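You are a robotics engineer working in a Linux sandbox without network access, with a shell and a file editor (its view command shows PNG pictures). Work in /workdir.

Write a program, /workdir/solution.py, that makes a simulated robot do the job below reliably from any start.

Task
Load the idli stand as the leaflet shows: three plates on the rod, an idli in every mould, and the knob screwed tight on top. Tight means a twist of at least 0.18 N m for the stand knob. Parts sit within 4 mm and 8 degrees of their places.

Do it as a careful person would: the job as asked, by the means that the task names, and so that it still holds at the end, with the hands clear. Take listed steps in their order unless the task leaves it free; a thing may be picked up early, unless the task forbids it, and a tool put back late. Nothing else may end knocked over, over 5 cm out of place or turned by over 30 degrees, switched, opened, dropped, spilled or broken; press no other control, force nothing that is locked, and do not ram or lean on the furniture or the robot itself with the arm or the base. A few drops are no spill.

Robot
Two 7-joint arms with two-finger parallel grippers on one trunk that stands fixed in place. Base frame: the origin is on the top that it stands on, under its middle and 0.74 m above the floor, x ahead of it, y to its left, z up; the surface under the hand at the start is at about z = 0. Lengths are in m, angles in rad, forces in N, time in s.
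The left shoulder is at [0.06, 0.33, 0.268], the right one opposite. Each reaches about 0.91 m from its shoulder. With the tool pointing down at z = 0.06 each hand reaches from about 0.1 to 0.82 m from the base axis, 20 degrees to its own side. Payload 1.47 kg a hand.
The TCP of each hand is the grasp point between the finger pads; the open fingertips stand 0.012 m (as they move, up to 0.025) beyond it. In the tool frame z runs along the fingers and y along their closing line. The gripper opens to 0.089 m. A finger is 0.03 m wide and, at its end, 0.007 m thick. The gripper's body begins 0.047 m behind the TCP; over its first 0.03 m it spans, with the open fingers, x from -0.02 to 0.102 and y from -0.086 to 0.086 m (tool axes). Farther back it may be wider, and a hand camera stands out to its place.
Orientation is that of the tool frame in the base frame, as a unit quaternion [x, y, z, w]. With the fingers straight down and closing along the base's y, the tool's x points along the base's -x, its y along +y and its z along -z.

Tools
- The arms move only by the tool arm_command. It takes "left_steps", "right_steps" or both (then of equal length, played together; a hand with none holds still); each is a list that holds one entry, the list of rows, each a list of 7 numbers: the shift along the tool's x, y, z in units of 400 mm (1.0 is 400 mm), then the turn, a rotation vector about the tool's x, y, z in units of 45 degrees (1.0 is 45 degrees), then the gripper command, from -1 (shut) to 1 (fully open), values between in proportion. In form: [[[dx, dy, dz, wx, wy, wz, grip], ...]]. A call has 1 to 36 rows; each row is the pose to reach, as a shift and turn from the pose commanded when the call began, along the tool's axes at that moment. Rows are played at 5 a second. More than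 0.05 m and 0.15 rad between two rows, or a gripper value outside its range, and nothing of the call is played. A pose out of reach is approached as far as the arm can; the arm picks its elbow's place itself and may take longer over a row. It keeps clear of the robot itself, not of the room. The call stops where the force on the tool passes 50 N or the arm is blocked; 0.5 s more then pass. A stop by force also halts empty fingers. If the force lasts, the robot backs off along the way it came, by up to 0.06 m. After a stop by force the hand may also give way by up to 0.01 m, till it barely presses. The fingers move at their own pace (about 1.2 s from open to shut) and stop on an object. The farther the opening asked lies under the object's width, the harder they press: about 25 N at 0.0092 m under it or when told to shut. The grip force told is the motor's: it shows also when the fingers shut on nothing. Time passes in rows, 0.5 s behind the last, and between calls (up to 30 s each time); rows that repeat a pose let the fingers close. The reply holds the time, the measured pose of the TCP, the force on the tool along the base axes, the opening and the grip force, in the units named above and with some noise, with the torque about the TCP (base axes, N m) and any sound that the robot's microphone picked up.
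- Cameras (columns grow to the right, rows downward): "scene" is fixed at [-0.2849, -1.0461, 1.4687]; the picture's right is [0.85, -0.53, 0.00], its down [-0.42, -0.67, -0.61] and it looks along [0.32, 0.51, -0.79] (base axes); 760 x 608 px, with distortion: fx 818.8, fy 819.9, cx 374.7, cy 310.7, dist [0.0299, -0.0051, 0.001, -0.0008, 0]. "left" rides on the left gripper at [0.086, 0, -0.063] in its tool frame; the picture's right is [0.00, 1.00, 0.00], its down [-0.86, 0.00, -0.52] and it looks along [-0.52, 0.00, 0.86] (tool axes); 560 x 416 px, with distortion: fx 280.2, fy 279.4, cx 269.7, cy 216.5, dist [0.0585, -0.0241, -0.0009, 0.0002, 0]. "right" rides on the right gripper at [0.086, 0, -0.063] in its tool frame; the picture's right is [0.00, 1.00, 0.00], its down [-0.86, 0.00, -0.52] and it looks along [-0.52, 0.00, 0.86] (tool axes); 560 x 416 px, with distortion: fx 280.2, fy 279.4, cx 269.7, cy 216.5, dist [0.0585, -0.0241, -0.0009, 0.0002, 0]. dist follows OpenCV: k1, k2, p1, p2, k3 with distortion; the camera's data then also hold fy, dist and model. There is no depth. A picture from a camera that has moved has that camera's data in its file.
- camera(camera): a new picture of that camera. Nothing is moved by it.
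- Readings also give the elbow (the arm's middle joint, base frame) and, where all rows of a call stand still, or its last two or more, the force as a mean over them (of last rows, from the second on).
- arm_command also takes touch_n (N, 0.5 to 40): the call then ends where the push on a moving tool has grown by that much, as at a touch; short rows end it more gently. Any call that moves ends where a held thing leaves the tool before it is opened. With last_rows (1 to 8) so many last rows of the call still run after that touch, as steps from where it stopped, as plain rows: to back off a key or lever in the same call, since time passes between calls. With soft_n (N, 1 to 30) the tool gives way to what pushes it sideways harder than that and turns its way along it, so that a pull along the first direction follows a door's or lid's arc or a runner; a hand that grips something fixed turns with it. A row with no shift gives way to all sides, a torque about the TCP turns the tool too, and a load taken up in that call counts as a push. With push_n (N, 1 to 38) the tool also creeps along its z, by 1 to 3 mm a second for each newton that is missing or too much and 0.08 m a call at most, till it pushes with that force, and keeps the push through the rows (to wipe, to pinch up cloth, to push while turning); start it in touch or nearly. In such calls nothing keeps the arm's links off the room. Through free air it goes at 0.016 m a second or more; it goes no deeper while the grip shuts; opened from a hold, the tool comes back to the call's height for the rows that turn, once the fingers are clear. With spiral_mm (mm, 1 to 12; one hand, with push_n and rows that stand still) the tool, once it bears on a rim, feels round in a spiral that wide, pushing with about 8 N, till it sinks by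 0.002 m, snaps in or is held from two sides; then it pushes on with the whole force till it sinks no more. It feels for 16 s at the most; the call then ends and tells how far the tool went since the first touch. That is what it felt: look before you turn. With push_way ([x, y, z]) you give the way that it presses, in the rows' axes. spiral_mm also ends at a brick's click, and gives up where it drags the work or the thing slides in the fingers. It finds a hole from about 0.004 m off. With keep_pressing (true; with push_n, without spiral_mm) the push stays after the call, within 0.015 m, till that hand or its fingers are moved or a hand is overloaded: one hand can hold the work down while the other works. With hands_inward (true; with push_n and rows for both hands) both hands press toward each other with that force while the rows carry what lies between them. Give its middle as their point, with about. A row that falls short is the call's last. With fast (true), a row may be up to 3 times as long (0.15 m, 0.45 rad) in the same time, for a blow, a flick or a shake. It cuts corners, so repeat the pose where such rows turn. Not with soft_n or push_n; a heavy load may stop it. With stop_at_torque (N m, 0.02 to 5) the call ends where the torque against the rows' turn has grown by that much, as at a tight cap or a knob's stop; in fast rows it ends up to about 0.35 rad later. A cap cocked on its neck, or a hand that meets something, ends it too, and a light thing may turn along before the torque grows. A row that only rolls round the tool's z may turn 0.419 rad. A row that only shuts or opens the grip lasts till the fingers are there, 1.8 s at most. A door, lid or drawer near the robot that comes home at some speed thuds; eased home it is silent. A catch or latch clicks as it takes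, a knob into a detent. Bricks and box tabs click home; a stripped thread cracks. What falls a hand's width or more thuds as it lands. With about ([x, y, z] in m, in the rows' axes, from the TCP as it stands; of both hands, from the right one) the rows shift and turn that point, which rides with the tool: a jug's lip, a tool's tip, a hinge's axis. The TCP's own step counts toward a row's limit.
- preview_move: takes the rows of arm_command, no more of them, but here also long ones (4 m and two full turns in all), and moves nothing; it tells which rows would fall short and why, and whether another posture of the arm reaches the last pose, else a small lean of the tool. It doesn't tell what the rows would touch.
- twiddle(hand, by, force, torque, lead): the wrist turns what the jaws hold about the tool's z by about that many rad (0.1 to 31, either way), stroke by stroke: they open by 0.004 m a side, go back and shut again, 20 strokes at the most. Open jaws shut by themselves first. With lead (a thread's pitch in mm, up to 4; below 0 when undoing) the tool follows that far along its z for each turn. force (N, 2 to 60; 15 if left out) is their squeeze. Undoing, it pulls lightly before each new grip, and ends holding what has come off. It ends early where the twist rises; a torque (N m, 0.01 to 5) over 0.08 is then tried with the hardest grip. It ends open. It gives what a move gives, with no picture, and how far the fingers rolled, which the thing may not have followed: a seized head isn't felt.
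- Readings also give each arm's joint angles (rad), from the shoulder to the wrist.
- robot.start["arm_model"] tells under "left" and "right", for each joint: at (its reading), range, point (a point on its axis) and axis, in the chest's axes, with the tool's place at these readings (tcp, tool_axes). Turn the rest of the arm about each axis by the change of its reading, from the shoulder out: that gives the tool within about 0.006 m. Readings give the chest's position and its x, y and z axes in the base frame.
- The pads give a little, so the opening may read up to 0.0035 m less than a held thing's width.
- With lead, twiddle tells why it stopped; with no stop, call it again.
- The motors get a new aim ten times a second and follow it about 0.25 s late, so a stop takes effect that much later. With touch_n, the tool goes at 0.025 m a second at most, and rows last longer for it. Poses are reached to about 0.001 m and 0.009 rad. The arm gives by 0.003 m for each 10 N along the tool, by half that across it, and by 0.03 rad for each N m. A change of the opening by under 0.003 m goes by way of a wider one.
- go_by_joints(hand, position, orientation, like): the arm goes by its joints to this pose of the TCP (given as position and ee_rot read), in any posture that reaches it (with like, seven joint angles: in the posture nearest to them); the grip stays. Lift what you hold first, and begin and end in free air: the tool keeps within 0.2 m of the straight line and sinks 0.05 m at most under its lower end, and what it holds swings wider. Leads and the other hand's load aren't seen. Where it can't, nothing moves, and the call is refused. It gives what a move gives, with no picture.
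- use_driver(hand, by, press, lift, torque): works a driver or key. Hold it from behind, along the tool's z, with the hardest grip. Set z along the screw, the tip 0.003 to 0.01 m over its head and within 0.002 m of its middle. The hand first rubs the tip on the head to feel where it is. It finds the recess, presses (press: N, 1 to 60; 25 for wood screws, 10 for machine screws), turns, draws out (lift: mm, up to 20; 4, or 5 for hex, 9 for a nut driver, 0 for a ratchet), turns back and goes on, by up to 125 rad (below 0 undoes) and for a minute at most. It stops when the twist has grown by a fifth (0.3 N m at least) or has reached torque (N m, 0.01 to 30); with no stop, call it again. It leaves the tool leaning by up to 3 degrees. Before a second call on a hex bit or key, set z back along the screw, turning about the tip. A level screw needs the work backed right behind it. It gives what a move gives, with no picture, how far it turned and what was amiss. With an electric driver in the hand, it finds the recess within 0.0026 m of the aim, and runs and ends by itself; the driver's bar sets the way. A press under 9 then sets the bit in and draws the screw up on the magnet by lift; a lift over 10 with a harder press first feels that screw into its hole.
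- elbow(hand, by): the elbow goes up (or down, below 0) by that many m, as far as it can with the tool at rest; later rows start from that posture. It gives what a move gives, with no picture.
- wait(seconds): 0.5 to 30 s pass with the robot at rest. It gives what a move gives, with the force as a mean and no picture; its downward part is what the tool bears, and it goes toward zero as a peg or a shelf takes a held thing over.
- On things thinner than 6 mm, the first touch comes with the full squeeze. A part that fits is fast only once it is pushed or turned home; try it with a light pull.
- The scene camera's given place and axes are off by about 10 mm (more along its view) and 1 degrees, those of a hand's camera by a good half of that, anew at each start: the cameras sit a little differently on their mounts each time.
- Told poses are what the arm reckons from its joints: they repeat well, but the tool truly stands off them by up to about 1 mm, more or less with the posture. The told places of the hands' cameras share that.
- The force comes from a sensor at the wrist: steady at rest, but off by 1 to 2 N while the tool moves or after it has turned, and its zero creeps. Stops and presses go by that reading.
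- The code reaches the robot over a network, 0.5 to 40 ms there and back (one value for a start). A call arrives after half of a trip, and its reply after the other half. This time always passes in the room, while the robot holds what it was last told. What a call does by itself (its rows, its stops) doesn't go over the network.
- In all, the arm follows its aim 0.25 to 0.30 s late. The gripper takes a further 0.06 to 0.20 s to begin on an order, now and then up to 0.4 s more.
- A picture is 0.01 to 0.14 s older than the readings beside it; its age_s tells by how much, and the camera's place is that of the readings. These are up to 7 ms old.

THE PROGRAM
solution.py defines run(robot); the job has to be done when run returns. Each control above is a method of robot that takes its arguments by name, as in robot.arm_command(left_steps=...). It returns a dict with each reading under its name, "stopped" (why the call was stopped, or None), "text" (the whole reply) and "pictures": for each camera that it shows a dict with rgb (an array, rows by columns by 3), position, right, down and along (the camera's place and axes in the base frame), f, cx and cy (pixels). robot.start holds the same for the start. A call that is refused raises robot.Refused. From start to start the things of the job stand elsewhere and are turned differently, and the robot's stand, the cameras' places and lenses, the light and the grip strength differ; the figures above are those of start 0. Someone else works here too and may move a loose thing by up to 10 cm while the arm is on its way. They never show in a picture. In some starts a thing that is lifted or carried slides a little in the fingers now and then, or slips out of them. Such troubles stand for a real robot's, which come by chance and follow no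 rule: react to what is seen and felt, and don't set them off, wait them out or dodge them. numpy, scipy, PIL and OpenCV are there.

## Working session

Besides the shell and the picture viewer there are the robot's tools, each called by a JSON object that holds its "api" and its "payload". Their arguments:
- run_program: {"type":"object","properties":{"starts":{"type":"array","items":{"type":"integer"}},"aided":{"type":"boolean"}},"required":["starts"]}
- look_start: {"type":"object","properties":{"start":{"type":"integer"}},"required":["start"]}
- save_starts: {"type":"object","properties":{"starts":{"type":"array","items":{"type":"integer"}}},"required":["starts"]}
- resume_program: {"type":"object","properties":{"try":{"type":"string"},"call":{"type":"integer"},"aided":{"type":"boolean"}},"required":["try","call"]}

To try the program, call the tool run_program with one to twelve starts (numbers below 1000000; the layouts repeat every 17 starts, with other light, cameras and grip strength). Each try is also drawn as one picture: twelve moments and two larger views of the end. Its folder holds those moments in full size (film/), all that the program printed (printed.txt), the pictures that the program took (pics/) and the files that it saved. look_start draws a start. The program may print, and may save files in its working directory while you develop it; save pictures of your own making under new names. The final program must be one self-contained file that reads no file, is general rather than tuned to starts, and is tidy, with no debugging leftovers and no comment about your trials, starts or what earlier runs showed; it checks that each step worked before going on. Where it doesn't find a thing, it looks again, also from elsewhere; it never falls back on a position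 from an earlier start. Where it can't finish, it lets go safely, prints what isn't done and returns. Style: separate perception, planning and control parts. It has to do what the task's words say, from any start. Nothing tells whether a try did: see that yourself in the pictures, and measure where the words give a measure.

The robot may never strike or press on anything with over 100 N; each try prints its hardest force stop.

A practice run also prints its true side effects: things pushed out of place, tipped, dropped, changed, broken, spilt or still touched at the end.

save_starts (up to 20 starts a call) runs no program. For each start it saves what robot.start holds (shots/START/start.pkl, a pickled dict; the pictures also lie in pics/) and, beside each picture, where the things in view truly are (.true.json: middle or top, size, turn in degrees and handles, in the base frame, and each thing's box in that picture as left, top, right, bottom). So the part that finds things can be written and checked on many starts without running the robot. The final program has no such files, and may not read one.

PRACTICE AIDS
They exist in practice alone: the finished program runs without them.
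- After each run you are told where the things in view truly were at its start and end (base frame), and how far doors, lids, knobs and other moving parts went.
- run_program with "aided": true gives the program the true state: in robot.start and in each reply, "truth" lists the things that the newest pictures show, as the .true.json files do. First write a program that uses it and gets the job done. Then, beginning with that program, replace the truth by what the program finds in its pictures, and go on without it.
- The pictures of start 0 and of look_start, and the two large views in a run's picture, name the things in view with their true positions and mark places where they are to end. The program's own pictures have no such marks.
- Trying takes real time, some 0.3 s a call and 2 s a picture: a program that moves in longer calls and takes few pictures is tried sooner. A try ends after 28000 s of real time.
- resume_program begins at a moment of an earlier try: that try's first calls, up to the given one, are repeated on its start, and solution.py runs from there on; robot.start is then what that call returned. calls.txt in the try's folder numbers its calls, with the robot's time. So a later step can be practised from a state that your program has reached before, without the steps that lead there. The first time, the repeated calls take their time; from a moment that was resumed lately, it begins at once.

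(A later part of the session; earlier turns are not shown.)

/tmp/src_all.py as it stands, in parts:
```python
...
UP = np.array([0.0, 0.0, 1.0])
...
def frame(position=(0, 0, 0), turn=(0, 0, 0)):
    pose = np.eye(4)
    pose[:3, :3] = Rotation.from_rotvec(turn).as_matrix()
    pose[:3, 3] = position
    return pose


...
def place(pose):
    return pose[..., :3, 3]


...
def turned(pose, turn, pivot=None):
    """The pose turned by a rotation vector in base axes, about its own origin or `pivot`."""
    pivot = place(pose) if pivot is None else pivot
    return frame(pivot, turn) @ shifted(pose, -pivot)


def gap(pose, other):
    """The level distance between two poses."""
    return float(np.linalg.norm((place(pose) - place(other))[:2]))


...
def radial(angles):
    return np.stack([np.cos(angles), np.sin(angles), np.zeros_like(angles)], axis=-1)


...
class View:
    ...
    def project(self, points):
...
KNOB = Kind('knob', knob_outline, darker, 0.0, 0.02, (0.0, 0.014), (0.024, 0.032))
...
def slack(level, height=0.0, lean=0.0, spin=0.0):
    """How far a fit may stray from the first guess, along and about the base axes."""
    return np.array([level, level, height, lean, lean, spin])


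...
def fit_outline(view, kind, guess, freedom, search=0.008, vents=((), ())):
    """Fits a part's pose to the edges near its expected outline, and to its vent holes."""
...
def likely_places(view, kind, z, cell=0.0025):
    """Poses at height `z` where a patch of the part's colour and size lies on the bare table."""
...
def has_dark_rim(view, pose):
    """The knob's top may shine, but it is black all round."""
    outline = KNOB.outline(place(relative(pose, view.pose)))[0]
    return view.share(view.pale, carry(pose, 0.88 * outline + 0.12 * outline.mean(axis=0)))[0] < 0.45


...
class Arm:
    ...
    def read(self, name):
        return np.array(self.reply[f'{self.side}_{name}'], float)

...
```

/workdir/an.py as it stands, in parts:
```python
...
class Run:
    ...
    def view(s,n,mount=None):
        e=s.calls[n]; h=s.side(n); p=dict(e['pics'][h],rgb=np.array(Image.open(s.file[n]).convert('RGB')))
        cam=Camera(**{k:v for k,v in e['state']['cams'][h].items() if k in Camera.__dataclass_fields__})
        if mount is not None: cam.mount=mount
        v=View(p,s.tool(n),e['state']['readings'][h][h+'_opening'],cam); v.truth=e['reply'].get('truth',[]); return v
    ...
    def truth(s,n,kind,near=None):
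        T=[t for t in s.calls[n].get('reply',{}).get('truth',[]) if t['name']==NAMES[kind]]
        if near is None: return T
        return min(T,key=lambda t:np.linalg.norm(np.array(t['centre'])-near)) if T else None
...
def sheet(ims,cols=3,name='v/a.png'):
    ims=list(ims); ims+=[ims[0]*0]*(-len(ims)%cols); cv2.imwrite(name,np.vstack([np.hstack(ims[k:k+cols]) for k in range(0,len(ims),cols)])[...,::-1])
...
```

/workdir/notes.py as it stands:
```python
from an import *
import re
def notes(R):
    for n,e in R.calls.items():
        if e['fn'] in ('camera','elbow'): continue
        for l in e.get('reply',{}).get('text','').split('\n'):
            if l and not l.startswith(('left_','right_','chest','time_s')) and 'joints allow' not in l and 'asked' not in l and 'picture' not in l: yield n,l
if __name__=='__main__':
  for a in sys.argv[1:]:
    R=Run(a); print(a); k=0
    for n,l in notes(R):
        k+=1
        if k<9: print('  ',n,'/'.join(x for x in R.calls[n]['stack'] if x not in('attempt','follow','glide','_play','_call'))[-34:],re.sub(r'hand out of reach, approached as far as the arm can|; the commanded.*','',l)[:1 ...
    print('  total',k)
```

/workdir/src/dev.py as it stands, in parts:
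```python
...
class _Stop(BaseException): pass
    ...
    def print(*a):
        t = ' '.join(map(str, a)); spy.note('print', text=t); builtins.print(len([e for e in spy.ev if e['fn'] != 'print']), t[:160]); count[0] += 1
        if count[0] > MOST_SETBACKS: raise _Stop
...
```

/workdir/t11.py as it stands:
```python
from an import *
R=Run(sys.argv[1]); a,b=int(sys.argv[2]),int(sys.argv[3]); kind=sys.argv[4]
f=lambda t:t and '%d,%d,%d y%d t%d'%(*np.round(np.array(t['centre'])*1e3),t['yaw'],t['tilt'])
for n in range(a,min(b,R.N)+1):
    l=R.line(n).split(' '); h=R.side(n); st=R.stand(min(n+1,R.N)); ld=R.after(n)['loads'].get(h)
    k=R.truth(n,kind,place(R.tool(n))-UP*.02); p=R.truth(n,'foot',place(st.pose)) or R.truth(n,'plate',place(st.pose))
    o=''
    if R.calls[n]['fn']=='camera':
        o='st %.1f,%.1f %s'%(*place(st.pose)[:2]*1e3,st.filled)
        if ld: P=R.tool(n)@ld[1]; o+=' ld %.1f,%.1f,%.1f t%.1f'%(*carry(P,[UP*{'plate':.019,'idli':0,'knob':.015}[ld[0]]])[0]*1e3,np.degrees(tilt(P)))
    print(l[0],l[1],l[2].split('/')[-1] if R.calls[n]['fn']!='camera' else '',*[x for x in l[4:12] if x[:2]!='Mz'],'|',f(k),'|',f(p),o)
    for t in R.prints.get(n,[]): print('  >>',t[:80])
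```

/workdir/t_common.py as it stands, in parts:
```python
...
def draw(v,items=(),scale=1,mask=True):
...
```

{"api": "run_program", "payload": {"starts": [0,1,3,5,8,9,10,12], "aided": true}}

```text
start 0: the program ran to its end; ended at 144 s after 70 calls; force stops 0; side effects: none; picture: runs/021_start0/film.png
truly, at the start (base frame, m): idli stand foot middle [0.268, -0.02, 0.072], turned -90.0 degrees; idli plate middle [0.208, 0.181, 0.019], turned -87.0 degrees; frozen idli middle [0.303, -0.144, 0.015], turned -125.0 degrees; frozen idli middle [0.222, -0.345, 0.017], turned -17.0 degrees; frozen idli middle [0.121, -0.448, 0.013], turned -23.0 degrees; idli plate middle [0.501, 0.182, 0.019], turned -34.0 degrees; frozen idli middle [0.402, -0.497, 0.013], turned -97.0 degrees; frozen idli middle [0.282, -0.486, 0.013], turned 162.0 degrees; idli plate middle [0.332, 0.44, 0.019], turned 45.0 degrees; frozen idli middle [0.268, -0.246, 0.017], turned 95.0 degrees; frozen idli middle [0.358, -0.252, 0.017], turned -118.0 degrees; frozen idli middle [0.396, -0.368, 0.017], turned -90.0 degrees; stand knob middle [0.426, -0.087, 0.015], turned -158.0 degrees; steel tray middle [0.318, -0.29, 0.005], turned -90.0 degrees; idli stand leaflet middle [0.603, -0.165, 0.133], turned -92.0 degrees
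truly, at the end (base frame, m): idli stand foot middle [0.291, -0.005, 0.072], turned -89.0 degrees; idli plate middle [0.208, 0.181, 0.019], turned -87.0 degrees; frozen idli middle [0.303, -0.144, 0.015], turned -125.0 degrees; frozen idli middle [0.222, -0.345, 0.017], turned -17.0 degrees; frozen idli middle [0.121, -0.448, 0.013], turned -23.0 degrees; idli plate middle [0.501, 0.182, 0.019], turned -34.0 degrees; frozen idli middle [0.402, -0.497, 0.013], turned -97.0 degrees; frozen idli middle [0.1, -0.102, 0.013], turned 74.0 degrees; frozen idli middle [0.282, -0.486, 0.013], turned 162.0 degrees; idli plate middle [0.214, -0.059, 0.021], turned 52.0 degrees; frozen idli middle [0.268, -0.246, 0.017], turned 95.0 degrees; frozen idli middle [0.358, -0.252, 0.017], turned -118.0 degrees; frozen idli middle [0.396, -0.368, 0.017], turned -90.0 degrees; stand knob middle [0.459, -0.194, 0.015], turned 41.0 degrees
66 the left arm fell short of its pose
Traceback (most recent call last):
  File "solution.py", line 2047, in run
    spy.job.run()
    ~~~~~~~~~~~^^
  File "solution.py", line 2067, in _drop_test
    self.survey(SURVEY, [self.active])
    ~~~~~~~~~~~^^^^^^^^^^^^^^^^^^^^^^^
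  File "solution.py", line 1654, in survey
    self.look(arm)
    ~~~~~~~~~^^^^^
  File "solution.py", line 1638, in look
    self.look_at_load(arm)
    ~~~~~~~~~~~~~~~~~^^^^^
  File "solution.py", line 1634, in look_at_load
    arm.load.hold = regard_load(self.view, arm.load.kind, arm.load.hold)
                    ~~~~~~~~~~~^^^^^^^^^^^^^^^^^^^^^^^^^^^^^^^^^^^^^^^^^
  File "solution.py", line 587, in regard_load
    raise Setback('the plate does not show in the hand')
<run_path>.Setback: the plate does not show in the hand

start 1: the program ran to its end; ended at 147 s after 75 calls; force stops 0; side effects: none; picture: runs/021_start1/film.png
truly, at the start (base frame, m): idli stand foot middle [0.289, -0.169, 0.072], turned 96.0 degrees; frozen idli middle [0.182, -0.458, 0.013], turned 47.0 degrees; frozen idli middle [0.316, -0.435, 0.017], turned 0.0 degrees; frozen idli middle [0.44, -0.391, 0.017], turned 114.0 degrees; idli plate middle [0.483, 0.119, 0.019], turned -83.0 degrees; frozen idli middle [0.3, -0.303, 0.017], turned 130.0 degrees; frozen idli middle [0.224, -0.57, 0.013], turned 141.0 degrees; idli plate middle [0.472, 0.337, 0.019], turned -90.0 degrees; frozen idli middle [0.446, -0.312, 0.017], turned -90.0 degrees; frozen idli middle [0.421, -0.172, 0.013], turned -89.0 degrees; frozen idli middle [0.442, -0.605, 0.013], turned 112.0 degrees; stand knob middle [0.507, -0.205, 0.015], turned 17.0 degrees; idli stand leaflet middle [0.674, -0.254, 0.133], turned -91.0 degrees; steel tray middle [0.368, -0.39, 0.005], turned -90.0 degrees
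truly, at the end (base frame, m): idli stand foot middle [0.289, -0.169, 0.072], turned 96.0 degrees; idli plate middle [0.492, -0.302, 0.031], turned -135.0 degrees; frozen idli middle [0.182, -0.458, 0.013], turned 47.0 degrees; frozen idli middle [0.316, -0.435, 0.017], turned 0.0 degrees; frozen idli middle [0.44, -0.391, 0.017], turned 114.0 degrees; idli plate middle [0.483, 0.119, 0.019], turned -83.0 degrees; frozen idli middle [0.3, -0.303, 0.017], turned 130.0 degrees; frozen idli middle [0.125, -0.213, 0.013], turned 178.0 degrees; frozen idli middle [0.224, -0.57, 0.013], turned 141.0 degrees; idli plate middle [0.472, 0.337, 0.019], turned -90.0 degrees; frozen idli middle [0.443, -0.318, 0.017], turned -94.0 degrees; frozen idli middle [0.421, -0.172, 0.013], turned -89.0 degrees; frozen idli middle [0.442, -0.605, 0.013], turned 112.0 degrees; stand knob middle [0.509, -0.416, 0.015], turned -51.0 degrees; star die middle [0.318, 0.84, 0.026], turned -90.0 degrees; parts holder middle [0.358, 0.84, 0.02], turned -90.0 degrees

start 3: the program ran to its end; ended at 142 s after 74 calls; force stops 0; side effects: none; picture: runs/021_start3/film.png
truly, at the start (base frame, m): idli stand foot middle [0.336, 0.055, 0.072], turned 29.0 degrees; idli plate middle [0.281, 0.284, 0.019], turned -83.0 degrees; frozen idli middle [0.161, 0.142, 0.013], turned -171.0 degrees; frozen idli middle [0.382, -0.394, 0.013], turned 119.0 degrees; frozen idli middle [0.269, -0.249, 0.017], turned -30.0 degrees; idli plate middle [0.526, 0.289, 0.019], turned -38.0 degrees; frozen idli middle [0.273, -0.096, 0.017], turned -137.0 degrees; frozen idli middle [0.421, -0.231, 0.017], turned 45.0 degrees; frozen idli middle [0.518, -0.353, 0.013], turned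 -43.0 degrees; idli plate middle [0.308, 0.568, 0.019], turned -35.0 degrees; frozen idli middle [0.435, -0.09, 0.017], turned 15.0 degrees; frozen idli middle [0.518, -0.212, 0.014], turned -89.0 degrees; frozen idli middle [0.263, -0.397, 0.013], turned 176.0 degrees; stand knob middle [0.512, 0.047, 0.015], turned -7.0 degrees; steel tray middle [0.37, -0.184, 0.005], turned -89.0 degrees; idli stand leaflet middle [0.662, -0.05, 0.133], turned -90.0 degrees
truly, at the end (base frame, m): idli stand foot middle [0.336, 0.055, 0.072], turned 29.0 degrees; idli plate middle [0.477, -0.105, 0.036], turned -111.0 degrees; frozen idli middle [0.161, 0.142, 0.013], turned -171.0 degrees; frozen idli middle [0.382, -0.394, 0.013], turned 119.0 degrees; frozen idli middle [0.269, -0.249, 0.017], turned -30.0 degrees; idli plate middle [0.526, 0.289, 0.019], turned -38.0 degrees; frozen idli middle [0.273, -0.096, 0.017], turned -137.0 degrees; frozen idli middle [0.421, -0.231, 0.017], turned 45.0 degrees; frozen idli middle [0.518, -0.353, 0.013], turned -43.0 degrees; idli plate middle [0.308, 0.568, 0.019], turned -35.0 degrees; frozen idli middle [0.435, -0.09, 0.017], turned 15.0 degrees; frozen idli middle [0.518, -0.212, 0.014], turned -89.0 degrees; frozen idli middle [0.263, -0.397, 0.013], turned 176.0 degrees; stand knob middle [0.456, 0.171, 0.015], turned 177.0 degrees

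start 5: the program ran to its end; ended at 138 s after 68 calls; force stops 0; side effects: none; picture: runs/021_start5/film.png
truly, at the start (base frame, m): idli stand foot middle [0.318, -0.02, 0.072], turned -90.0 degrees; idli plate middle [0.239, 0.22, 0.019], turned -113.0 degrees; frozen idli middle [0.271, -0.201, 0.017], turned 47.0 degrees; frozen idli middle [0.422, -0.503, 0.013], turned -166.0 degrees; frozen idli middle [0.522, -0.461, 0.013], turned 67.0 degrees; idli plate middle [0.525, 0.184, 0.019], turned -42.0 degrees; frozen idli middle [0.45, -0.008, 0.013], turned 101.0 degrees; frozen idli middle [0.265, -0.501, 0.013], turned -168.0 degrees; frozen idli middle [0.329, -0.362, 0.017], turned 25.0 degrees; idli plate middle [0.406, 0.477, 0.019], turned 89.0 degrees; frozen idli middle [0.446, -0.212, 0.017], turned -90.0 degrees; frozen idli middle [0.424, -0.294, 0.017], turned -76.0 degrees; frozen idli middle [0.459, -0.099, 0.013], turned -52.0 degrees; stand knob middle [0.161, -0.139, 0.015], turned 178.0 degrees; steel tray middle [0.368, -0.29, 0.005], turned -90.0 degrees; idli stand leaflet middle [0.659, -0.162, 0.133], turned -93.0 degrees
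truly, at the end (base frame, m): idli stand foot middle [0.318, -0.02, 0.072], turned -90.0 degrees; idli plate middle [0.252, -0.128, 0.028], turned -157.0 degrees; frozen idli middle [0.422, -0.503, 0.013], turned -166.0 degrees; frozen idli middle [0.522, -0.461, 0.013], turned 67.0 degrees; idli plate middle [0.525, 0.184, 0.019], turned -42.0 degrees; frozen idli middle [0.45, -0.008, 0.013], turned 101.0 degrees; frozen idli middle [0.265, -0.501, 0.013], turned -168.0 degrees; frozen idli middle [0.329, -0.362, 0.017], turned 25.0 degrees; idli plate middle [0.406, 0.477, 0.019], turned 89.0 degrees; frozen idli middle [0.446, -0.212, 0.017], turned -90.0 degrees; frozen idli middle [0.424, -0.294, 0.017], turned -76.0 degrees; frozen idli middle [0.459, -0.099, 0.013], turned -52.0 degrees; stand knob middle [0.182, -0.207, 0.015], turned -172.0 degrees
66 the left arm fell short of its pose
Traceback (most recent call last):
  File "solution.py", line 2047, in run
    spy.job.run()
    ~~~~~~~~~~~^^
  File "solution.py", line 2067, in _drop_test
    self.survey(SURVEY, [self.active])
    ~~~~~~~~~~~^^^^^^^^^^^^^^^^^^^^^^^
  File "solution.py", line 1654, in survey
    self.look(arm)
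    ~~~~~~~~~^^^^^
  File "solution.py", line 1638, in look
    self.look_at_load(arm)
    ~~~~~~~~~~~~~~~~~^^^^^
  File "solution.py", line 1634, in look_at_load
    arm.load.hold = regard_load(self.view, arm.load.kind, arm.load.hold)
                    ~~~~~~~~~~~^^^^^^^^^^^^^^^^^^^^^^^^^^^^^^^^^^^^^^^^^
  File "solution.py", line 587, in regard_load
    raise Setback('the plate does not show in the hand')
<run_path>.Setback: the plate does not show in the hand

start 8: the program ran to its end; ended at 127 s after 65 calls; force stops 0; side effects: none; picture: runs/021_start8/film.png
truly, at the start (base frame, m): idli stand foot middle [0.346, -0.044, 0.072], turned 1.0 degrees; idli plate middle [0.226, 0.202, 0.019], turned -175.0 degrees; frozen idli middle [0.116, -0.091, 0.013], turned -9.0 degrees; frozen idli middle [0.458, -0.211, 0.017], turned 51.0 degrees; frozen idli middle [0.171, -0.464, 0.013], turned -20.0 degrees; idli plate middle [0.477, 0.206, 0.019], turned 78.0 degrees; frozen idli middle [0.371, -0.296, 0.017], turned -174.0 degrees; frozen idli middle [0.144, -0.207, 0.013], turned -78.0 degrees; frozen idli middle [0.258, -0.481, 0.013], turned 80.0 degrees; idli plate middle [0.328, 0.434, 0.019], turned 82.0 degrees; frozen idli middle [0.209, -0.11, 0.013], turned -53.0 degrees; frozen idli middle [0.491, 0.005, 0.013], turned -5.0 degrees; frozen idli middle [0.47, -0.377, 0.017], turned 151.0 degrees; stand knob middle [0.226, -0.014, 0.015], turned -124.0 degrees; idli stand leaflet middle [0.655, -0.16, 0.133], turned -94.0 degrees; steel tray middle [0.368, -0.29, 0.005], turned -90.0 degrees
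truly, at the end (base frame, m): idli stand foot middle [0.347, -0.044, 0.072], turned 1.0 degrees; idli plate middle [0.23, -0.073, 0.032], turned 169.0 degrees; frozen idli middle [0.116, -0.092, 0.013], turned -8.0 degrees; frozen idli middle [0.458, -0.211, 0.017], turned 51.0 degrees; frozen idli middle [0.171, -0.464, 0.013], turned -20.0 degrees; idli plate middle [0.477, 0.206, 0.019], turned 78.0 degrees; frozen idli middle [0.371, -0.296, 0.017], turned -174.0 degrees; frozen idli middle [0.144, -0.207, 0.013], turned -78.0 degrees; frozen idli middle [0.258, -0.481, 0.013], turned 80.0 degrees; idli plate middle [0.328, 0.434, 0.019], turned 82.0 degrees; frozen idli middle [0.198, -0.122, 0.013], turned -52.0 degrees; frozen idli middle [0.491, 0.005, 0.013], turned -5.0 degrees; frozen idli middle [0.47, -0.377, 0.017], turned 151.0 degrees; stand knob middle [0.164, -0.046, 0.015], turned 30.0 degrees
62 the left arm fell short of its pose
Traceback (most recent call last):
  File "solution.py", line 2047, in run
    spy.job.run()
    ~~~~~~~~~~~^^
  File "solution.py", line 2067, in _drop_test
    self.survey(SURVEY, [self.active])
    ~~~~~~~~~~~^^^^^^^^^^^^^^^^^^^^^^^
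  File "solution.py", line 1654, in survey
    self.look(arm)
    ~~~~~~~~~^^^^^
  File "solution.py", line 1638, in look
    self.look_at_load(arm)
    ~~~~~~~~~~~~~~~~~^^^^^
  File "solution.py", line 1634, in look_at_load
    arm.load.hold = regard_load(self.view, arm.load.kind, arm.load.hold)
                    ~~~~~~~~~~~^^^^^^^^^^^^^^^^^^^^^^^^^^^^^^^^^^^^^^^^^
  File "solution.py", line 587, in regard_load
    raise Setback('the plate does not show in the hand')
<run_path>.Setback: the plate does not show in the hand

start 9: the program ran to its end; ended at 133 s after 66 calls; force stops 0; side effects: none; picture: runs/021_start9/film.png
truly, at the start (base frame, m): idli stand foot middle [0.242, 0.007, 0.072], turned -97.0 degrees; idli plate middle [0.284, 0.193, 0.019], turned -93.0 degrees; frozen idli middle [0.354, -0.196, 0.017], turned 119.0 degrees; frozen idli middle [0.452, -0.218, 0.017], turned 105.0 degrees; frozen idli middle [0.211, -0.48, 0.013], turned 154.0 degrees; idli plate middle [0.498, 0.18, 0.019], turned -50.0 degrees; frozen idli middle [0.524, -0.31, 0.013], turned -2.0 degrees; frozen idli middle [0.503, -0.092, 0.013], turned -17.0 degrees; frozen idli middle [0.389, -0.449, 0.013], turned 29.0 degrees; idli plate middle [0.268, 0.472, 0.019], turned -158.0 degrees; frozen idli middle [0.122, -0.182, 0.013], turned 26.0 degrees; frozen idli middle [0.174, -0.28, 0.013], turned -99.0 degrees; frozen idli middle [0.514, -0.395, 0.015], turned -2.0 degrees; stand knob middle [0.378, -0.087, 0.015], turned 146.0 degrees; steel tray middle [0.368, -0.29, 0.005], turned -90.0 degrees; idli stand leaflet middle [0.667, -0.163, 0.133], turned -90.0 degrees
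truly, at the end (base frame, m): idli stand foot middle [0.242, 0.007, 0.072], turned -97.0 degrees; idli plate middle [0.261, -0.094, 0.022], turned 56.0 degrees; frozen idli middle [0.353, -0.196, 0.017], turned 120.0 degrees; frozen idli middle [0.451, -0.218, 0.017], turned 105.0 degrees; frozen idli middle [0.211, -0.48, 0.013], turned 154.0 degrees; idli plate middle [0.498, 0.18, 0.019], turned -50.0 degrees; frozen idli middle [0.524, -0.31, 0.013], turned -2.0 degrees; frozen idli middle [0.503, -0.092, 0.013], turned -17.0 degrees; frozen idli middle [0.389, -0.449, 0.013], turned 29.0 degrees; idli plate middle [0.268, 0.472, 0.019], turned -158.0 degrees; frozen idli middle [0.122, -0.182, 0.013], turned 26.0 degrees; frozen idli middle [0.174, -0.28, 0.013], turned -99.0 degrees; frozen idli middle [0.514, -0.395, 0.015], turned -3.0 degrees; stand knob middle [0.356, -0.148, 0.015], turned -164.0 degrees
64 the left arm fell short of its pose
Traceback (most recent call last):
  File "solution.py", line 2047, in run
    spy.job.run()
    ~~~~~~~~~~~^^
  File "solution.py", line 2067, in _drop_test
    self.survey(SURVEY, [self.active])
    ~~~~~~~~~~~^^^^^^^^^^^^^^^^^^^^^^^
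  File "solution.py", line 1654, in survey
    self.look(arm)
    ~~~~~~~~~^^^^^
  File "solution.py", line 1638, in look
    self.look_at_load(arm)
    ~~~~~~~~~~~~~~~~~^^^^^
  File "solution.py", line 1634, in look_at_load
    arm.load.hold = regard_load(self.view, arm.load.kind, arm.load.hold)
                    ~~~~~~~~~~~^^^^^^^^^^^^^^^^^^^^^^^^^^^^^^^^^^^^^^^^^
  File "solution.py", line 587, in regard_load
    raise Setback('the plate does not show in the hand')
<run_path>.Setback: the plate does not show in the hand

start 10: the program ran to its end; ended at 144 s after 75 calls; force stops 0; side effects: none; picture: runs/021_start10/film.png
truly, at the start (base frame, m): idli stand foot middle [0.338, -0.04, 0.072], turned -88.0 degrees; idli plate middle [0.269, 0.175, 0.019], turned -108.0 degrees; frozen idli middle [0.29, -0.212, 0.017], turned -90.0 degrees; frozen idli middle [0.178, -0.295, 0.013], turned 155.0 degrees; frozen idli middle [0.184, -0.097, 0.013], turned 124.0 degrees; idli plate middle [0.521, 0.174, 0.019], turned -59.0 degrees; frozen idli middle [0.368, -0.212, 0.017], turned -90.0 degrees; frozen idli middle [0.374, -0.351, 0.017], turned -106.0 degrees; frozen idli middle [0.189, -0.437, 0.013], turned 122.0 degrees; idli plate middle [0.331, 0.433, 0.019], turned -55.0 degrees; frozen idli middle [0.514, -0.264, 0.015], turned 126.0 degrees; frozen idli middle [0.475, -0.082, 0.013], turned -59.0 degrees; frozen idli middle [0.382, -0.468, 0.013], turned 149.0 degrees; stand knob middle [0.213, 0.005, 0.015], turned 159.0 degrees; steel tray middle [0.368, -0.29, 0.005], turned -90.0 degrees; idli stand leaflet middle [0.67, -0.187, 0.133], turned -88.0 degrees
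truly, at the end (base frame, m): idli stand foot middle [0.338, -0.04, 0.072], turned -88.0 degrees; idli plate middle [0.261, -0.17, 0.031], turned -132.0 degrees; frozen idli middle [0.178, -0.295, 0.013], turned 155.0 degrees; frozen idli middle [0.184, -0.097, 0.013], turned 124.0 degrees; idli plate middle [0.521, 0.174, 0.019], turned -59.0 degrees; frozen idli middle [0.368, -0.212, 0.017], turned -90.0 degrees; frozen idli middle [0.374, -0.351, 0.017], turned -106.0 degrees; frozen idli middle [0.189, -0.437, 0.013], turned 122.0 degrees; idli plate middle [0.331, 0.433, 0.019], turned -55.0 degrees; frozen idli middle [0.514, -0.264, 0.015], turned 126.0 degrees; frozen idli middle [0.475, -0.082, 0.013], turned -59.0 degrees; frozen idli middle [0.382, -0.468, 0.013], turned 149.0 degrees; stand knob middle [0.158, -0.06, 0.015], turned 118.0 degrees
67 the left arm fell short of its pose

start 12: the program ran to its end; ended at 172 s after 82 calls; force stops 0; side effects: none; picture: runs/021_start12/film.png
truly, at the start (base frame, m): idli stand foot middle [0.35, -0.136, 0.072], turned 78.0 degrees; idli plate middle [0.231, 0.078, 0.019], turned -21.0 degrees; frozen idli middle [0.486, -0.204, 0.013], turned -101.0 degrees; frozen idli middle [0.286, -0.307, 0.017], turned 92.0 degrees; frozen idli middle [0.258, -0.589, 0.013], turned -73.0 degrees; idli plate middle [0.555, 0.093, 0.019], turned -90.0 degrees; frozen idli middle [0.368, -0.312, 0.017], turned -90.0 degrees; frozen idli middle [0.136, -0.462, 0.013], turned 78.0 degrees; frozen idli middle [0.409, -0.573, 0.013], turned 103.0 degrees; idli plate middle [0.394, 0.323, 0.019], turned 165.0 degrees; frozen idli middle [0.168, -0.264, 0.013], turned -141.0 degrees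; frozen idli middle [0.469, -0.367, 0.017], turned -41.0 degrees; frozen idli middle [0.392, -0.468, 0.017], turned 88.0 degrees; stand knob middle [0.481, -0.024, 0.015], turned 171.0 degrees; steel tray middle [0.368, -0.39, 0.005], turned -90.0 degrees; idli stand leaflet middle [0.663, -0.266, 0.133], turned -88.0 degrees
truly, at the end (base frame, m): idli stand foot middle [0.35, -0.136, 0.072], turned 78.0 degrees; idli plate middle [0.445, -0.585, 0.03], turned -52.0 degrees; frozen idli middle [0.486, -0.204, 0.013], turned -101.0 degrees; frozen idli middle [0.286, -0.307, 0.017], turned 92.0 degrees; frozen idli middle [0.258, -0.589, 0.013], turned -73.0 degrees; idli plate middle [0.555, 0.093, 0.019], turned -90.0 degrees; frozen idli middle [0.368, -0.312, 0.017], turned -90.0 degrees; frozen idli middle [0.136, -0.462, 0.013], turned 78.0 degrees; frozen idli middle [0.408, -0.572, 0.013], turned 96.0 degrees; idli plate middle [0.394, 0.323, 0.019], turned 165.0 degrees; frozen idli middle [0.168, -0.264, 0.013], turned -141.0 degrees; frozen idli middle [0.469, -0.367, 0.017], turned -41.0 degrees; frozen idli middle [0.392, -0.468, 0.017], turned 88.0 degrees; stand knob middle [0.486, -0.032, 0.015], turned 175.0 degrees; star die middle [0.318, 0.84, 0.026], turned -90.0 degrees; parts holder middle [0.358, 0.84, 0.02], turned -90.0 degrees
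```

```bash
cd /workdir && python3 an.py 021_start0 60 70 j | cut -c1-200; python3 notes.py 021_start0 021_start5 021_start8 021_start9 021_start10| cut -c1-250; python3 t11.py 021_start0 63 70 plate | cut -c1-150;  cat > /tmp/a.py <<'E'
from an import *
for name in sorted(d for d in os.listdir('runs') if d[:3]=='021'):
    R=Run(name); n=[n for n,e in R.calls.items() if 'release' in e['stack']][0]; c=[k for k in R.cams if k>n][1]; t=R.truth(c,'knob'); print(name,c,t and (t[0]['centre'],t[0]['tilt'],t[0]['yaw']), [ (x['centre'],x['tilt']) for x in R.truth(R.N,'plate') if x['tilt']>1])
E
python3 -c "import sys; sys.path.insert(0,'.'); exec(open('/tmp/a.py').read())"
```

```text
60 L take/set_fingers t121 p338.2,434.0,43.0 h135/-31 o17.9 F0,0,-0 Mz0.03 q-0.25,0.08,0.15,2.57,-0.54,0.93,2.68
61 L fetch/take t123 p338.4,433.4,83.8 h135/-31 o17.9 F-0,0,-1 Mz0.00 q-0.24,-0.04,0.16,2.56,-0.47,1.04,2.60
62 L _drop_test/look_at_load PIC
63 L _drop_test/travel t128 p388.8,203.9,99.2 h-23/-31 o17.9 F1,1,1 Mz-0.13 q0.54,-0.16,-0.39,2.66,-2.48,-0.13,2.23
64 L _drop_test/travel t134 p248.2,-31.7,203.6 h178/-31 o17.9 F-1,2,-2 Mz0.12 q2.75,-1.22,-1.39,1.99,-0.63,1.57,-1.55
65 L _drop_test/travel t135 p203.7,-62.7,203.6 h149/-31 o17.9 F-2,2,-3 Mz0.02 q3.06,-0.89,-1.62,1.82,-0.42,1.62,-2.06
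66 L travel/_check_arrival t136 p203.9,-62.4,204.0 h149/-31 o17.9 F-2,2,-2 Mz0.02 q3.06,-0.89,-1.61,1.82,-0.42,1.62,-2.05
   >> the left arm fell short of its pose
67 L survey/travel t141 p458.5,199.4,284.3 h-55/-28 o89.0 F1,2,2 Mz-0.15 q1.13,-0.69,-0.82,2.45,-0.30,0.80,-0.46
68 L survey/travel t143 p480.3,329.5,398.5 h-0/-26 o89.0 F2,1,2 Mz-0.08 q0.65,-0.62,-0.47,2.20,-0.40,1.08,0.32
69 L travel/raise_elbow t144 p480.5,329.7,398.4 h-0/-26 o89.0 F2,1,2 Mz-0.08 q0.56,-0.59,-0.40,2.20,-0.34,1.06,0.26
70 L look/look_at_load PIC
021_start0
   65 _drop_test/travel left : row 4 (row 4: joint 1 at its end (1 is at the shoulder); short by 0.007 m and 0.052 rad)
  total 1
021_start5
   52 _drop_test/release/set_fingers heard: thud
   65 _drop_test/travel left : row 12 (row 12: the arm would meet the other arm; short by 0.005 m and 0.0 rad)
   67 _drop_test/survey/travel heard: thud
  total 3
021_start8
   61 _drop_test/travel left : row 9 (row 9: the arm would meet the other arm; short by 0.018 m and 0.017 rad)
   63 _drop_test/survey/travel heard: thud
  total 2
021_start9
   50 _drop_test/release/set_fingers heard: thud
   63 _drop_test/travel left : row 1 (row 1: the arm would meet the robot's body; short by 0.019 m and 0.122 rad)
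   65 _drop_test/survey/travel heard: thud
  total 3
021_start10
   50 _drop_test/release/set_fingers heard: thud
   65 _drop_test/release/set_fingers heard: thud
   66 _drop_test/travel left : row 1 (row 1: the arm would meet the other arm; short by 0.02 m and 0.087 rad)
  total 3
63 L travel p388.8,203.9,99.2 h-23/-31 o17.9 F1,1,1 | 396,200,75 y-113 t0 | 268,-20,72 y-90 t0 
64 L travel p248.2,-31.7,203.6 h178/-31 o17.9 F-1,2,-2 | 240,-31,180 y88 t0 | 268,-20,72 y-90 t0 
65 L travel p203.7,-62.7,203.6 h149/-31 o17.9 F-2,2,-3 | 196,-58,180 y59 t0 | 268,-20,72 y-90 t0 
66 L _check_arrival p203.9,-62.4,204.0 h149/-31 o17.9 F-2,2,-2 | 197,-58,180 y59 t0 | 268,-20,72 y-90 t0 
  >> the left arm fell short of its pose
67 L travel p458.5,199.4,284.3 h-55/-28 o89.0 F1,2,2 | 501,182,19 y-34 t0 | 291,-5,72 y-89 t0 
68 L travel p480.3,329.5,398.5 h-0/-26 o89.0 F2,1,2 | 501,182,19 y-34 t0 | 291,-5,72 y-89 t0 
69 L raise_elbow p480.5,329.7,398.4 h-0/-26 o89.0 F2,1,2 | 501,182,19 y-34 t0 | 291,-5,72 y-89 t0 
70 L  | 501,182,19 y-34 t0 | 291,-5,72 y-89 t0 st 268.9,-20.3 set() ld 486.6,329.6,373.8 t5.6
021_start0 53 ([0.459, -0.194, 0.015], 180, 41.0) [([0.214, -0.059, 0.021], 4)]
021_start1 54 ([0.509, -0.416, 0.015], 180, -51.0) [([0.492, -0.302, 0.031], 12)]
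021_start10 54 ([0.158, -0.06, 0.015], 180, 118.0) [([0.261, -0.17, 0.031], 12)]
021_start12 52 ([0.486, -0.032, 0.015], 0, 175.0) [([0.445, -0.585, 0.03], 11)]
021_start3 54 ([0.456, 0.171, 0.015], 68, 177.0) [([0.477, -0.105, 0.036], 19)]
021_start5 56 ([0.182, -0.207, 0.015], 180, -172.0) [([0.252, -0.128, 0.028], 10)]
021_start8 52 ([0.166, -0.04, 0.015], 66, 27.0) [([0.23, -0.073, 0.032], 10)]
021_start9 54 ([0.356, -0.148, 0.015], 180, -164.0) [([0.261, -0.094, 0.022], 2)]
```

```bash
cd /workdir && cat > /tmp/a.py <<'E'
from an import *
ims=[]
def hyps(g):
    for t,n in ((0,1),(np.pi,1),(1.17,12),(np.pi/2,12)):
        for a in np.arange(n)*2*np.pi/n: yield t,turned(g,t*radial(a),place(g)+UP*.015)
for name in sorted(d for d in os.listdir('runs') if d[:3]=='021'):
    R=Run(name); n=[n for n,e in R.calls.items() if 'release' in e['stack']][0]; tk=[n for n,e in R.calls.items() if 'take' in e['stack']][0]
    for c in [k for k in R.cams if k<tk][-1:]+[k for k in R.cams if k>n][:2]:
        t=R.truth(c,'knob')
        if not t: continue
        t=t[0]; v=R.view(c); G=[g for g in likely_places(v,KNOB,0) if gap(g,frame(t['centre']))<.03]; g=G[0] if G else frame([*t['centre'][:2],0]); best={}
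        for k,p in hyps(g):
            f=fit_outline(v,KNOB,p,slack(.02,0,0,.3 if 0<k<3 else 0))
            if k not in best or f.match>best[k].match: best[k]=f
        print(name[-2:],c,t['tilt'],len(G),'d%.2f'%np.linalg.norm(place(v.pose)-t['centre']),[round(float(f.match),2) for f in best.values()],has_dark_rim(v,max(best.values(),key=lambda f:f.match).pose))
        im=draw(v,[(KNOB,max(best.values(),key=lambda f:f.match).pose)],2); u=np.int32(v.project(np.array(t['centre']))*2); im=np.pad(im,((90,90),(90,90),(0,0))); ims.append(im[u[1]:u[1]+180,u[0]:u[0]+180])
sheet([i for i in ims if i.shape==(180,180,3)],9)
E
python3 -c "import sys; sys.path.insert(0,'.'); exec(open('/tmp/a.py').read())"
```

```text
t0 42 0 1 d0.18 [0.98, 0.59, 0.62, 0.84] True
t0 51 180 1 d0.28 [0.66, 0.67, 0.78, 0.77] True
t0 53 180 1 d0.19 [0.48, 0.27, 0.85, 0.72] True
t1 43 0 1 d0.18 [0.95, 0.67, 0.75, 0.88] True
t1 52 180 1 d0.35 [0.56, 0.77, 0.84, 0.88] True
t1 54 180 1 d0.35 [0.55, 0.81, 0.84, 0.92] True
10 43 0 1 d0.17 [1.0, 0.62, 0.78, 0.84] True
10 52 180 1 d0.29 [0.81, 0.84, 0.83, 0.97] True
10 54 180 1 d0.24 [0.5, 0.77, 0.72, 0.8] True
12 41 0 1 d0.19 [1.0, 0.66, 0.69, 0.88] True
12 50 0 1 d0.30 [0.89, 0.88, 0.81, 0.89] True
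12 52 0 1 d0.20 [0.88, 0.59, 0.73, 0.75] True
t3 43 0 1 d0.18 [1.0, 0.52, 0.62, 0.75] True
t3 52 68 1 d0.34 [0.64, 0.84, 0.98, 0.7] True
t3 54 68 1 d0.26 [0.72, 0.5, 0.89, 0.84] True
t5 45 0 1 d0.18 [0.98, 0.58, 0.67, 0.73] True
t5 54 180 1 d0.29 [0.8, 0.97, 0.88, 0.92] True
t5 56 180 1 d0.29 [0.77, 0.98, 0.84, 0.89] True
t8 41 0 1 d0.18 [0.97, 0.61, 0.77, 0.84] True
t8 50 66 1 d0.29 [0.52, 0.48, 0.95, 0.81] True
t8 52 66 1 d0.20 [0.5, 0.62, 0.94, 0.67] True
t9 43 0 1 d0.18 [0.98, 0.73, 0.75, 0.77] True
t9 52 180 1 d0.29 [0.64, 0.5, 0.77, 0.73] True
t9 54 180 2 d0.19 [0.48, 0.72, 0.66, 0.67] True
```

View /workdir/v/a.png

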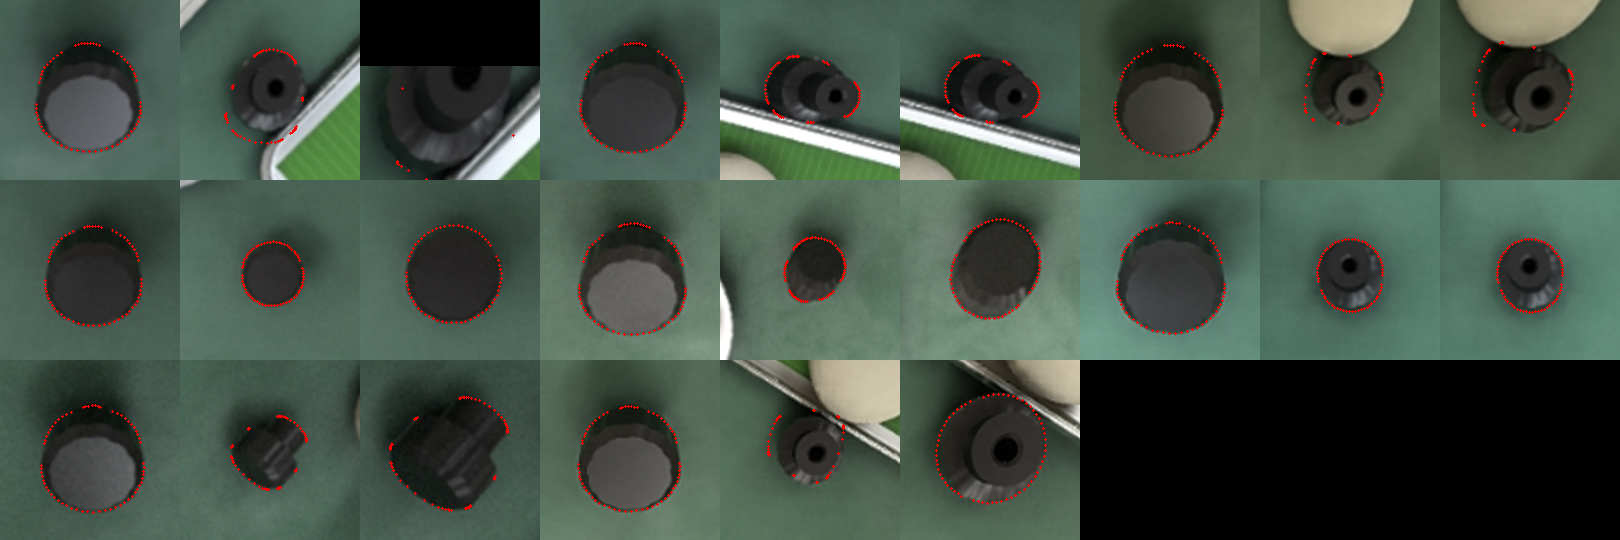

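```bash
cd /workdir && ls && wc -l src/* && cat src/00_head.py
```

```text
an.py
build.py
cam0.py
chk.py
ed.py
kin.py
lib0.py
notes.py
pics
pv.py
runs
shots
solution.py
src
start0
t1.py
t10.py
t11.py
t12.py
t13.py
t14.py
t15.py
t16.py
t17.py
t18.py
t19.py
t2.py
t20.py
t21.py
t22.py
t3.py
t4.py
t5.py
t6.py
t7.py
t8.py
t9.py
t_common.py
t_plan.py
v
vu.py
x_drop.py
  153 src/00_head.py
  694 src/10_perception.py
  501 src/20_planning.py
  179 src/30_control.py
  461 src/40_job.py
   62 src/dev.py
 2050 total
"""Loads the idli stand: three staggered plates, an idli in every mould, the knob tight on top.

The file has four parts. Perception finds the things in the hand cameras' pictures, planning
chooses grips and ways, control turns poses into robot calls, and the job puts them together.
Lengths are in m and angles in rad; a pose is a 4 x 4 matrix in the base frame.
"""
import copy
from contextlib import contextmanager, suppress
from dataclasses import dataclass, field, replace
from functools import partial
from itertools import product

import cv2
import numpy as np
from scipy import ndimage
from scipy.optimize import least_squares
from scipy.spatial.transform import Rotation

# =============================================================================================
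# The parts and the gripper
# =============================================================================================

UP = np.array([0.0, 0.0, 1.0])
THIRD = 2 * np.pi / 3

# A plate's origin is the lower end of its hole; its x axis points to a mould.
PLATE_RADIUS, PLATE_RIM_Z, PLATE_FACE_Z, PLATE_HEIGHT = 0.0834, 0.0124, 0.012, 0.038
SLEEVE_RADIUS = 0.009
MOULD_ORBIT, MOULD_FLOOR_Z, VENT_ORBIT = 0.0469, 0.0035, 0.008

# The foot's origin is on the table under the rod; its x axis points along a spoke.
RING_OUTER, RING_INNER, RING_Z = 0.066, 0.058, 0.0053
HUB_HEIGHT, ROD_RADIUS, ROD_TOP = 0.020, 0.003, 0.145

# An idli's origin is its middle.
IDLI_RADIUS, IDLI_HALF_HEIGHT = 0.028, 0.0125
IDLI_PROFILE = np.array([(radius, side * z) for side in (-1, 1) for radius, z in (
    (0.0, IDLI_HALF_HEIGHT), (0.0084, 0.0122), (0.014, 0.0115), (0.0182, 0.0102),
    (0.0224, 0.008), (0.0252, 0.0064), (0.0269, 0.0052), (IDLI_RADIUS, 0.0028))])

# The knob's origin is the mouth of its thread.
KNOB_RADIUS, KNOB_HEIGHT = 0.016, 0.030
KNOB_PROFILE = np.array([(0.0097, 0.0), (0.01575, 0.015), (0.01575, 0.0266), (0.0129, KNOB_HEIGHT)])
THREAD_PITCH = 0.001

# The leaflet: the moulds of each plate, from the lowest up, lie this far round from the spokes.
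LEAFLET_TURNS = (THIRD / 2, 0.0, THIRD / 2)
STACK_TOP = HUB_HEIGHT + len(LEAFLET_TURNS) * PLATE_HEIGHT
TIGHT_TORQUE = 0.18

TRAY_HALF, TRAY_FLOOR_HALF, TRAY_FLOOR_Z, TRAY_RIM_Z = 0.125, 0.112, 0.004, 0.009
LEAFLET_HALF, LEAFLET_DEPTH, LEAFLET_HEIGHT, LEAFLET_LEAN = 0.21, 0.193, 0.265, 0.5

FULL_OPENING = 0.089
FINGER_EDGES = np.array([  # from the middle of a pad's end
    [(0.015, 0.0076, -0.015), (0.015, 0.0076, -0.003)],
    [(0.011, 0.0, -0.001), (-0.010, 0.0, -0.001)],
    [(-0.0147, 0.0, -0.005), (-0.0147, 0.0, -0.018)]])
CAMERA_PLACE = np.array([0.086, 0.0, -0.063])
LOOK_DOWN = 0.54  # the tool's pitch at which its camera looks straight down


def fingertip(opening):
    """How far the fingertips stand beyond the TCP."""
    return np.interp(opening, [0.018, 0.032, 0.056, 0.070, 0.089],
                     [0.0251, 0.0249, 0.0219, 0.0187, 0.0121])


class Setback(Exception):
    """A step did not work out; it may be tried again after a new look."""


# =============================================================================================
# Geometry
# =============================================================================================

def frame(position=(0, 0, 0), turn=(0, 0, 0)):
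    pose = np.eye(4)
    pose[:3, :3] = Rotation.from_rotvec(turn).as_matrix()
    pose[:3, 3] = position
    return pose


def tool_frame(position, heading, pitch):
    """Fingers down and the camera toward `heading`; `pitch` raises the camera's side."""
    return frame(position, UP * heading) @ np.diag([1.0, -1, -1, 1]) @ frame(turn=(0, pitch, 0))


def place(pose):
    return pose[..., :3, 3]


def yaw(pose):
    return np.arctan2(pose[..., 1, 0], pose[..., 0, 0])


def tilt(pose):
    return np.arccos(np.clip(pose[2, 2], -1, 1))


def turn_of(pose):
    return Rotation.from_matrix(pose[..., :3, :3]).as_rotvec()


def relative(pose, other):
    """`other` in the axes of `pose`."""
    return np.linalg.inv(pose) @ other


def carry(pose, points):
    """Points given in the axes of a pose (or of each of many poses), in the base frame."""
    return np.asarray(points) @ np.swapaxes(pose[..., :3, :3], -1, -2) + place(pose)[..., None, :]


def shifted(pose, shift):
    pose = pose.copy()
    pose[..., :3, 3] += shift
    return pose


def turned(pose, turn, pivot=None):
    """The pose turned by a rotation vector in base axes, about its own origin or `pivot`."""
    pivot = place(pose) if pivot is None else pivot
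    return frame(pivot, turn) @ shifted(pose, -pivot)


def gap(pose, other):
    """The level distance between two poses."""
    return float(np.linalg.norm((place(pose) - place(other))[:2]))


def wrap(angle, period=2 * np.pi):
    return (angle + period / 2) % period - period / 2


def unit(vectors):
    return vectors / np.maximum(np.linalg.norm(vectors, axis=-1, keepdims=True), 1e-12)


def radial(angles):
    return np.stack([np.cos(angles), np.sin(angles), np.zeros_like(angles)], axis=-1)


def circle(radius, z, count, phase=0.0):
    return radius * radial(phase + np.arange(count) * 2 * np.pi / count) + UP * z


ROD_HULL = np.r_[circle(ROD_RADIUS, HUB_HEIGHT, 8), circle(ROD_RADIUS, ROD_TOP, 8)]
SEATS = circle(MOULD_ORBIT, MOULD_FLOOR_Z + IDLI_HALF_HEIGHT, 3)
VENTS = np.concatenate([MOULD_ORBIT * radial(k * THIRD)
                        + circle(VENT_ORBIT, MOULD_FLOOR_Z, 6, np.pi / 6) for k in range(3)])
```

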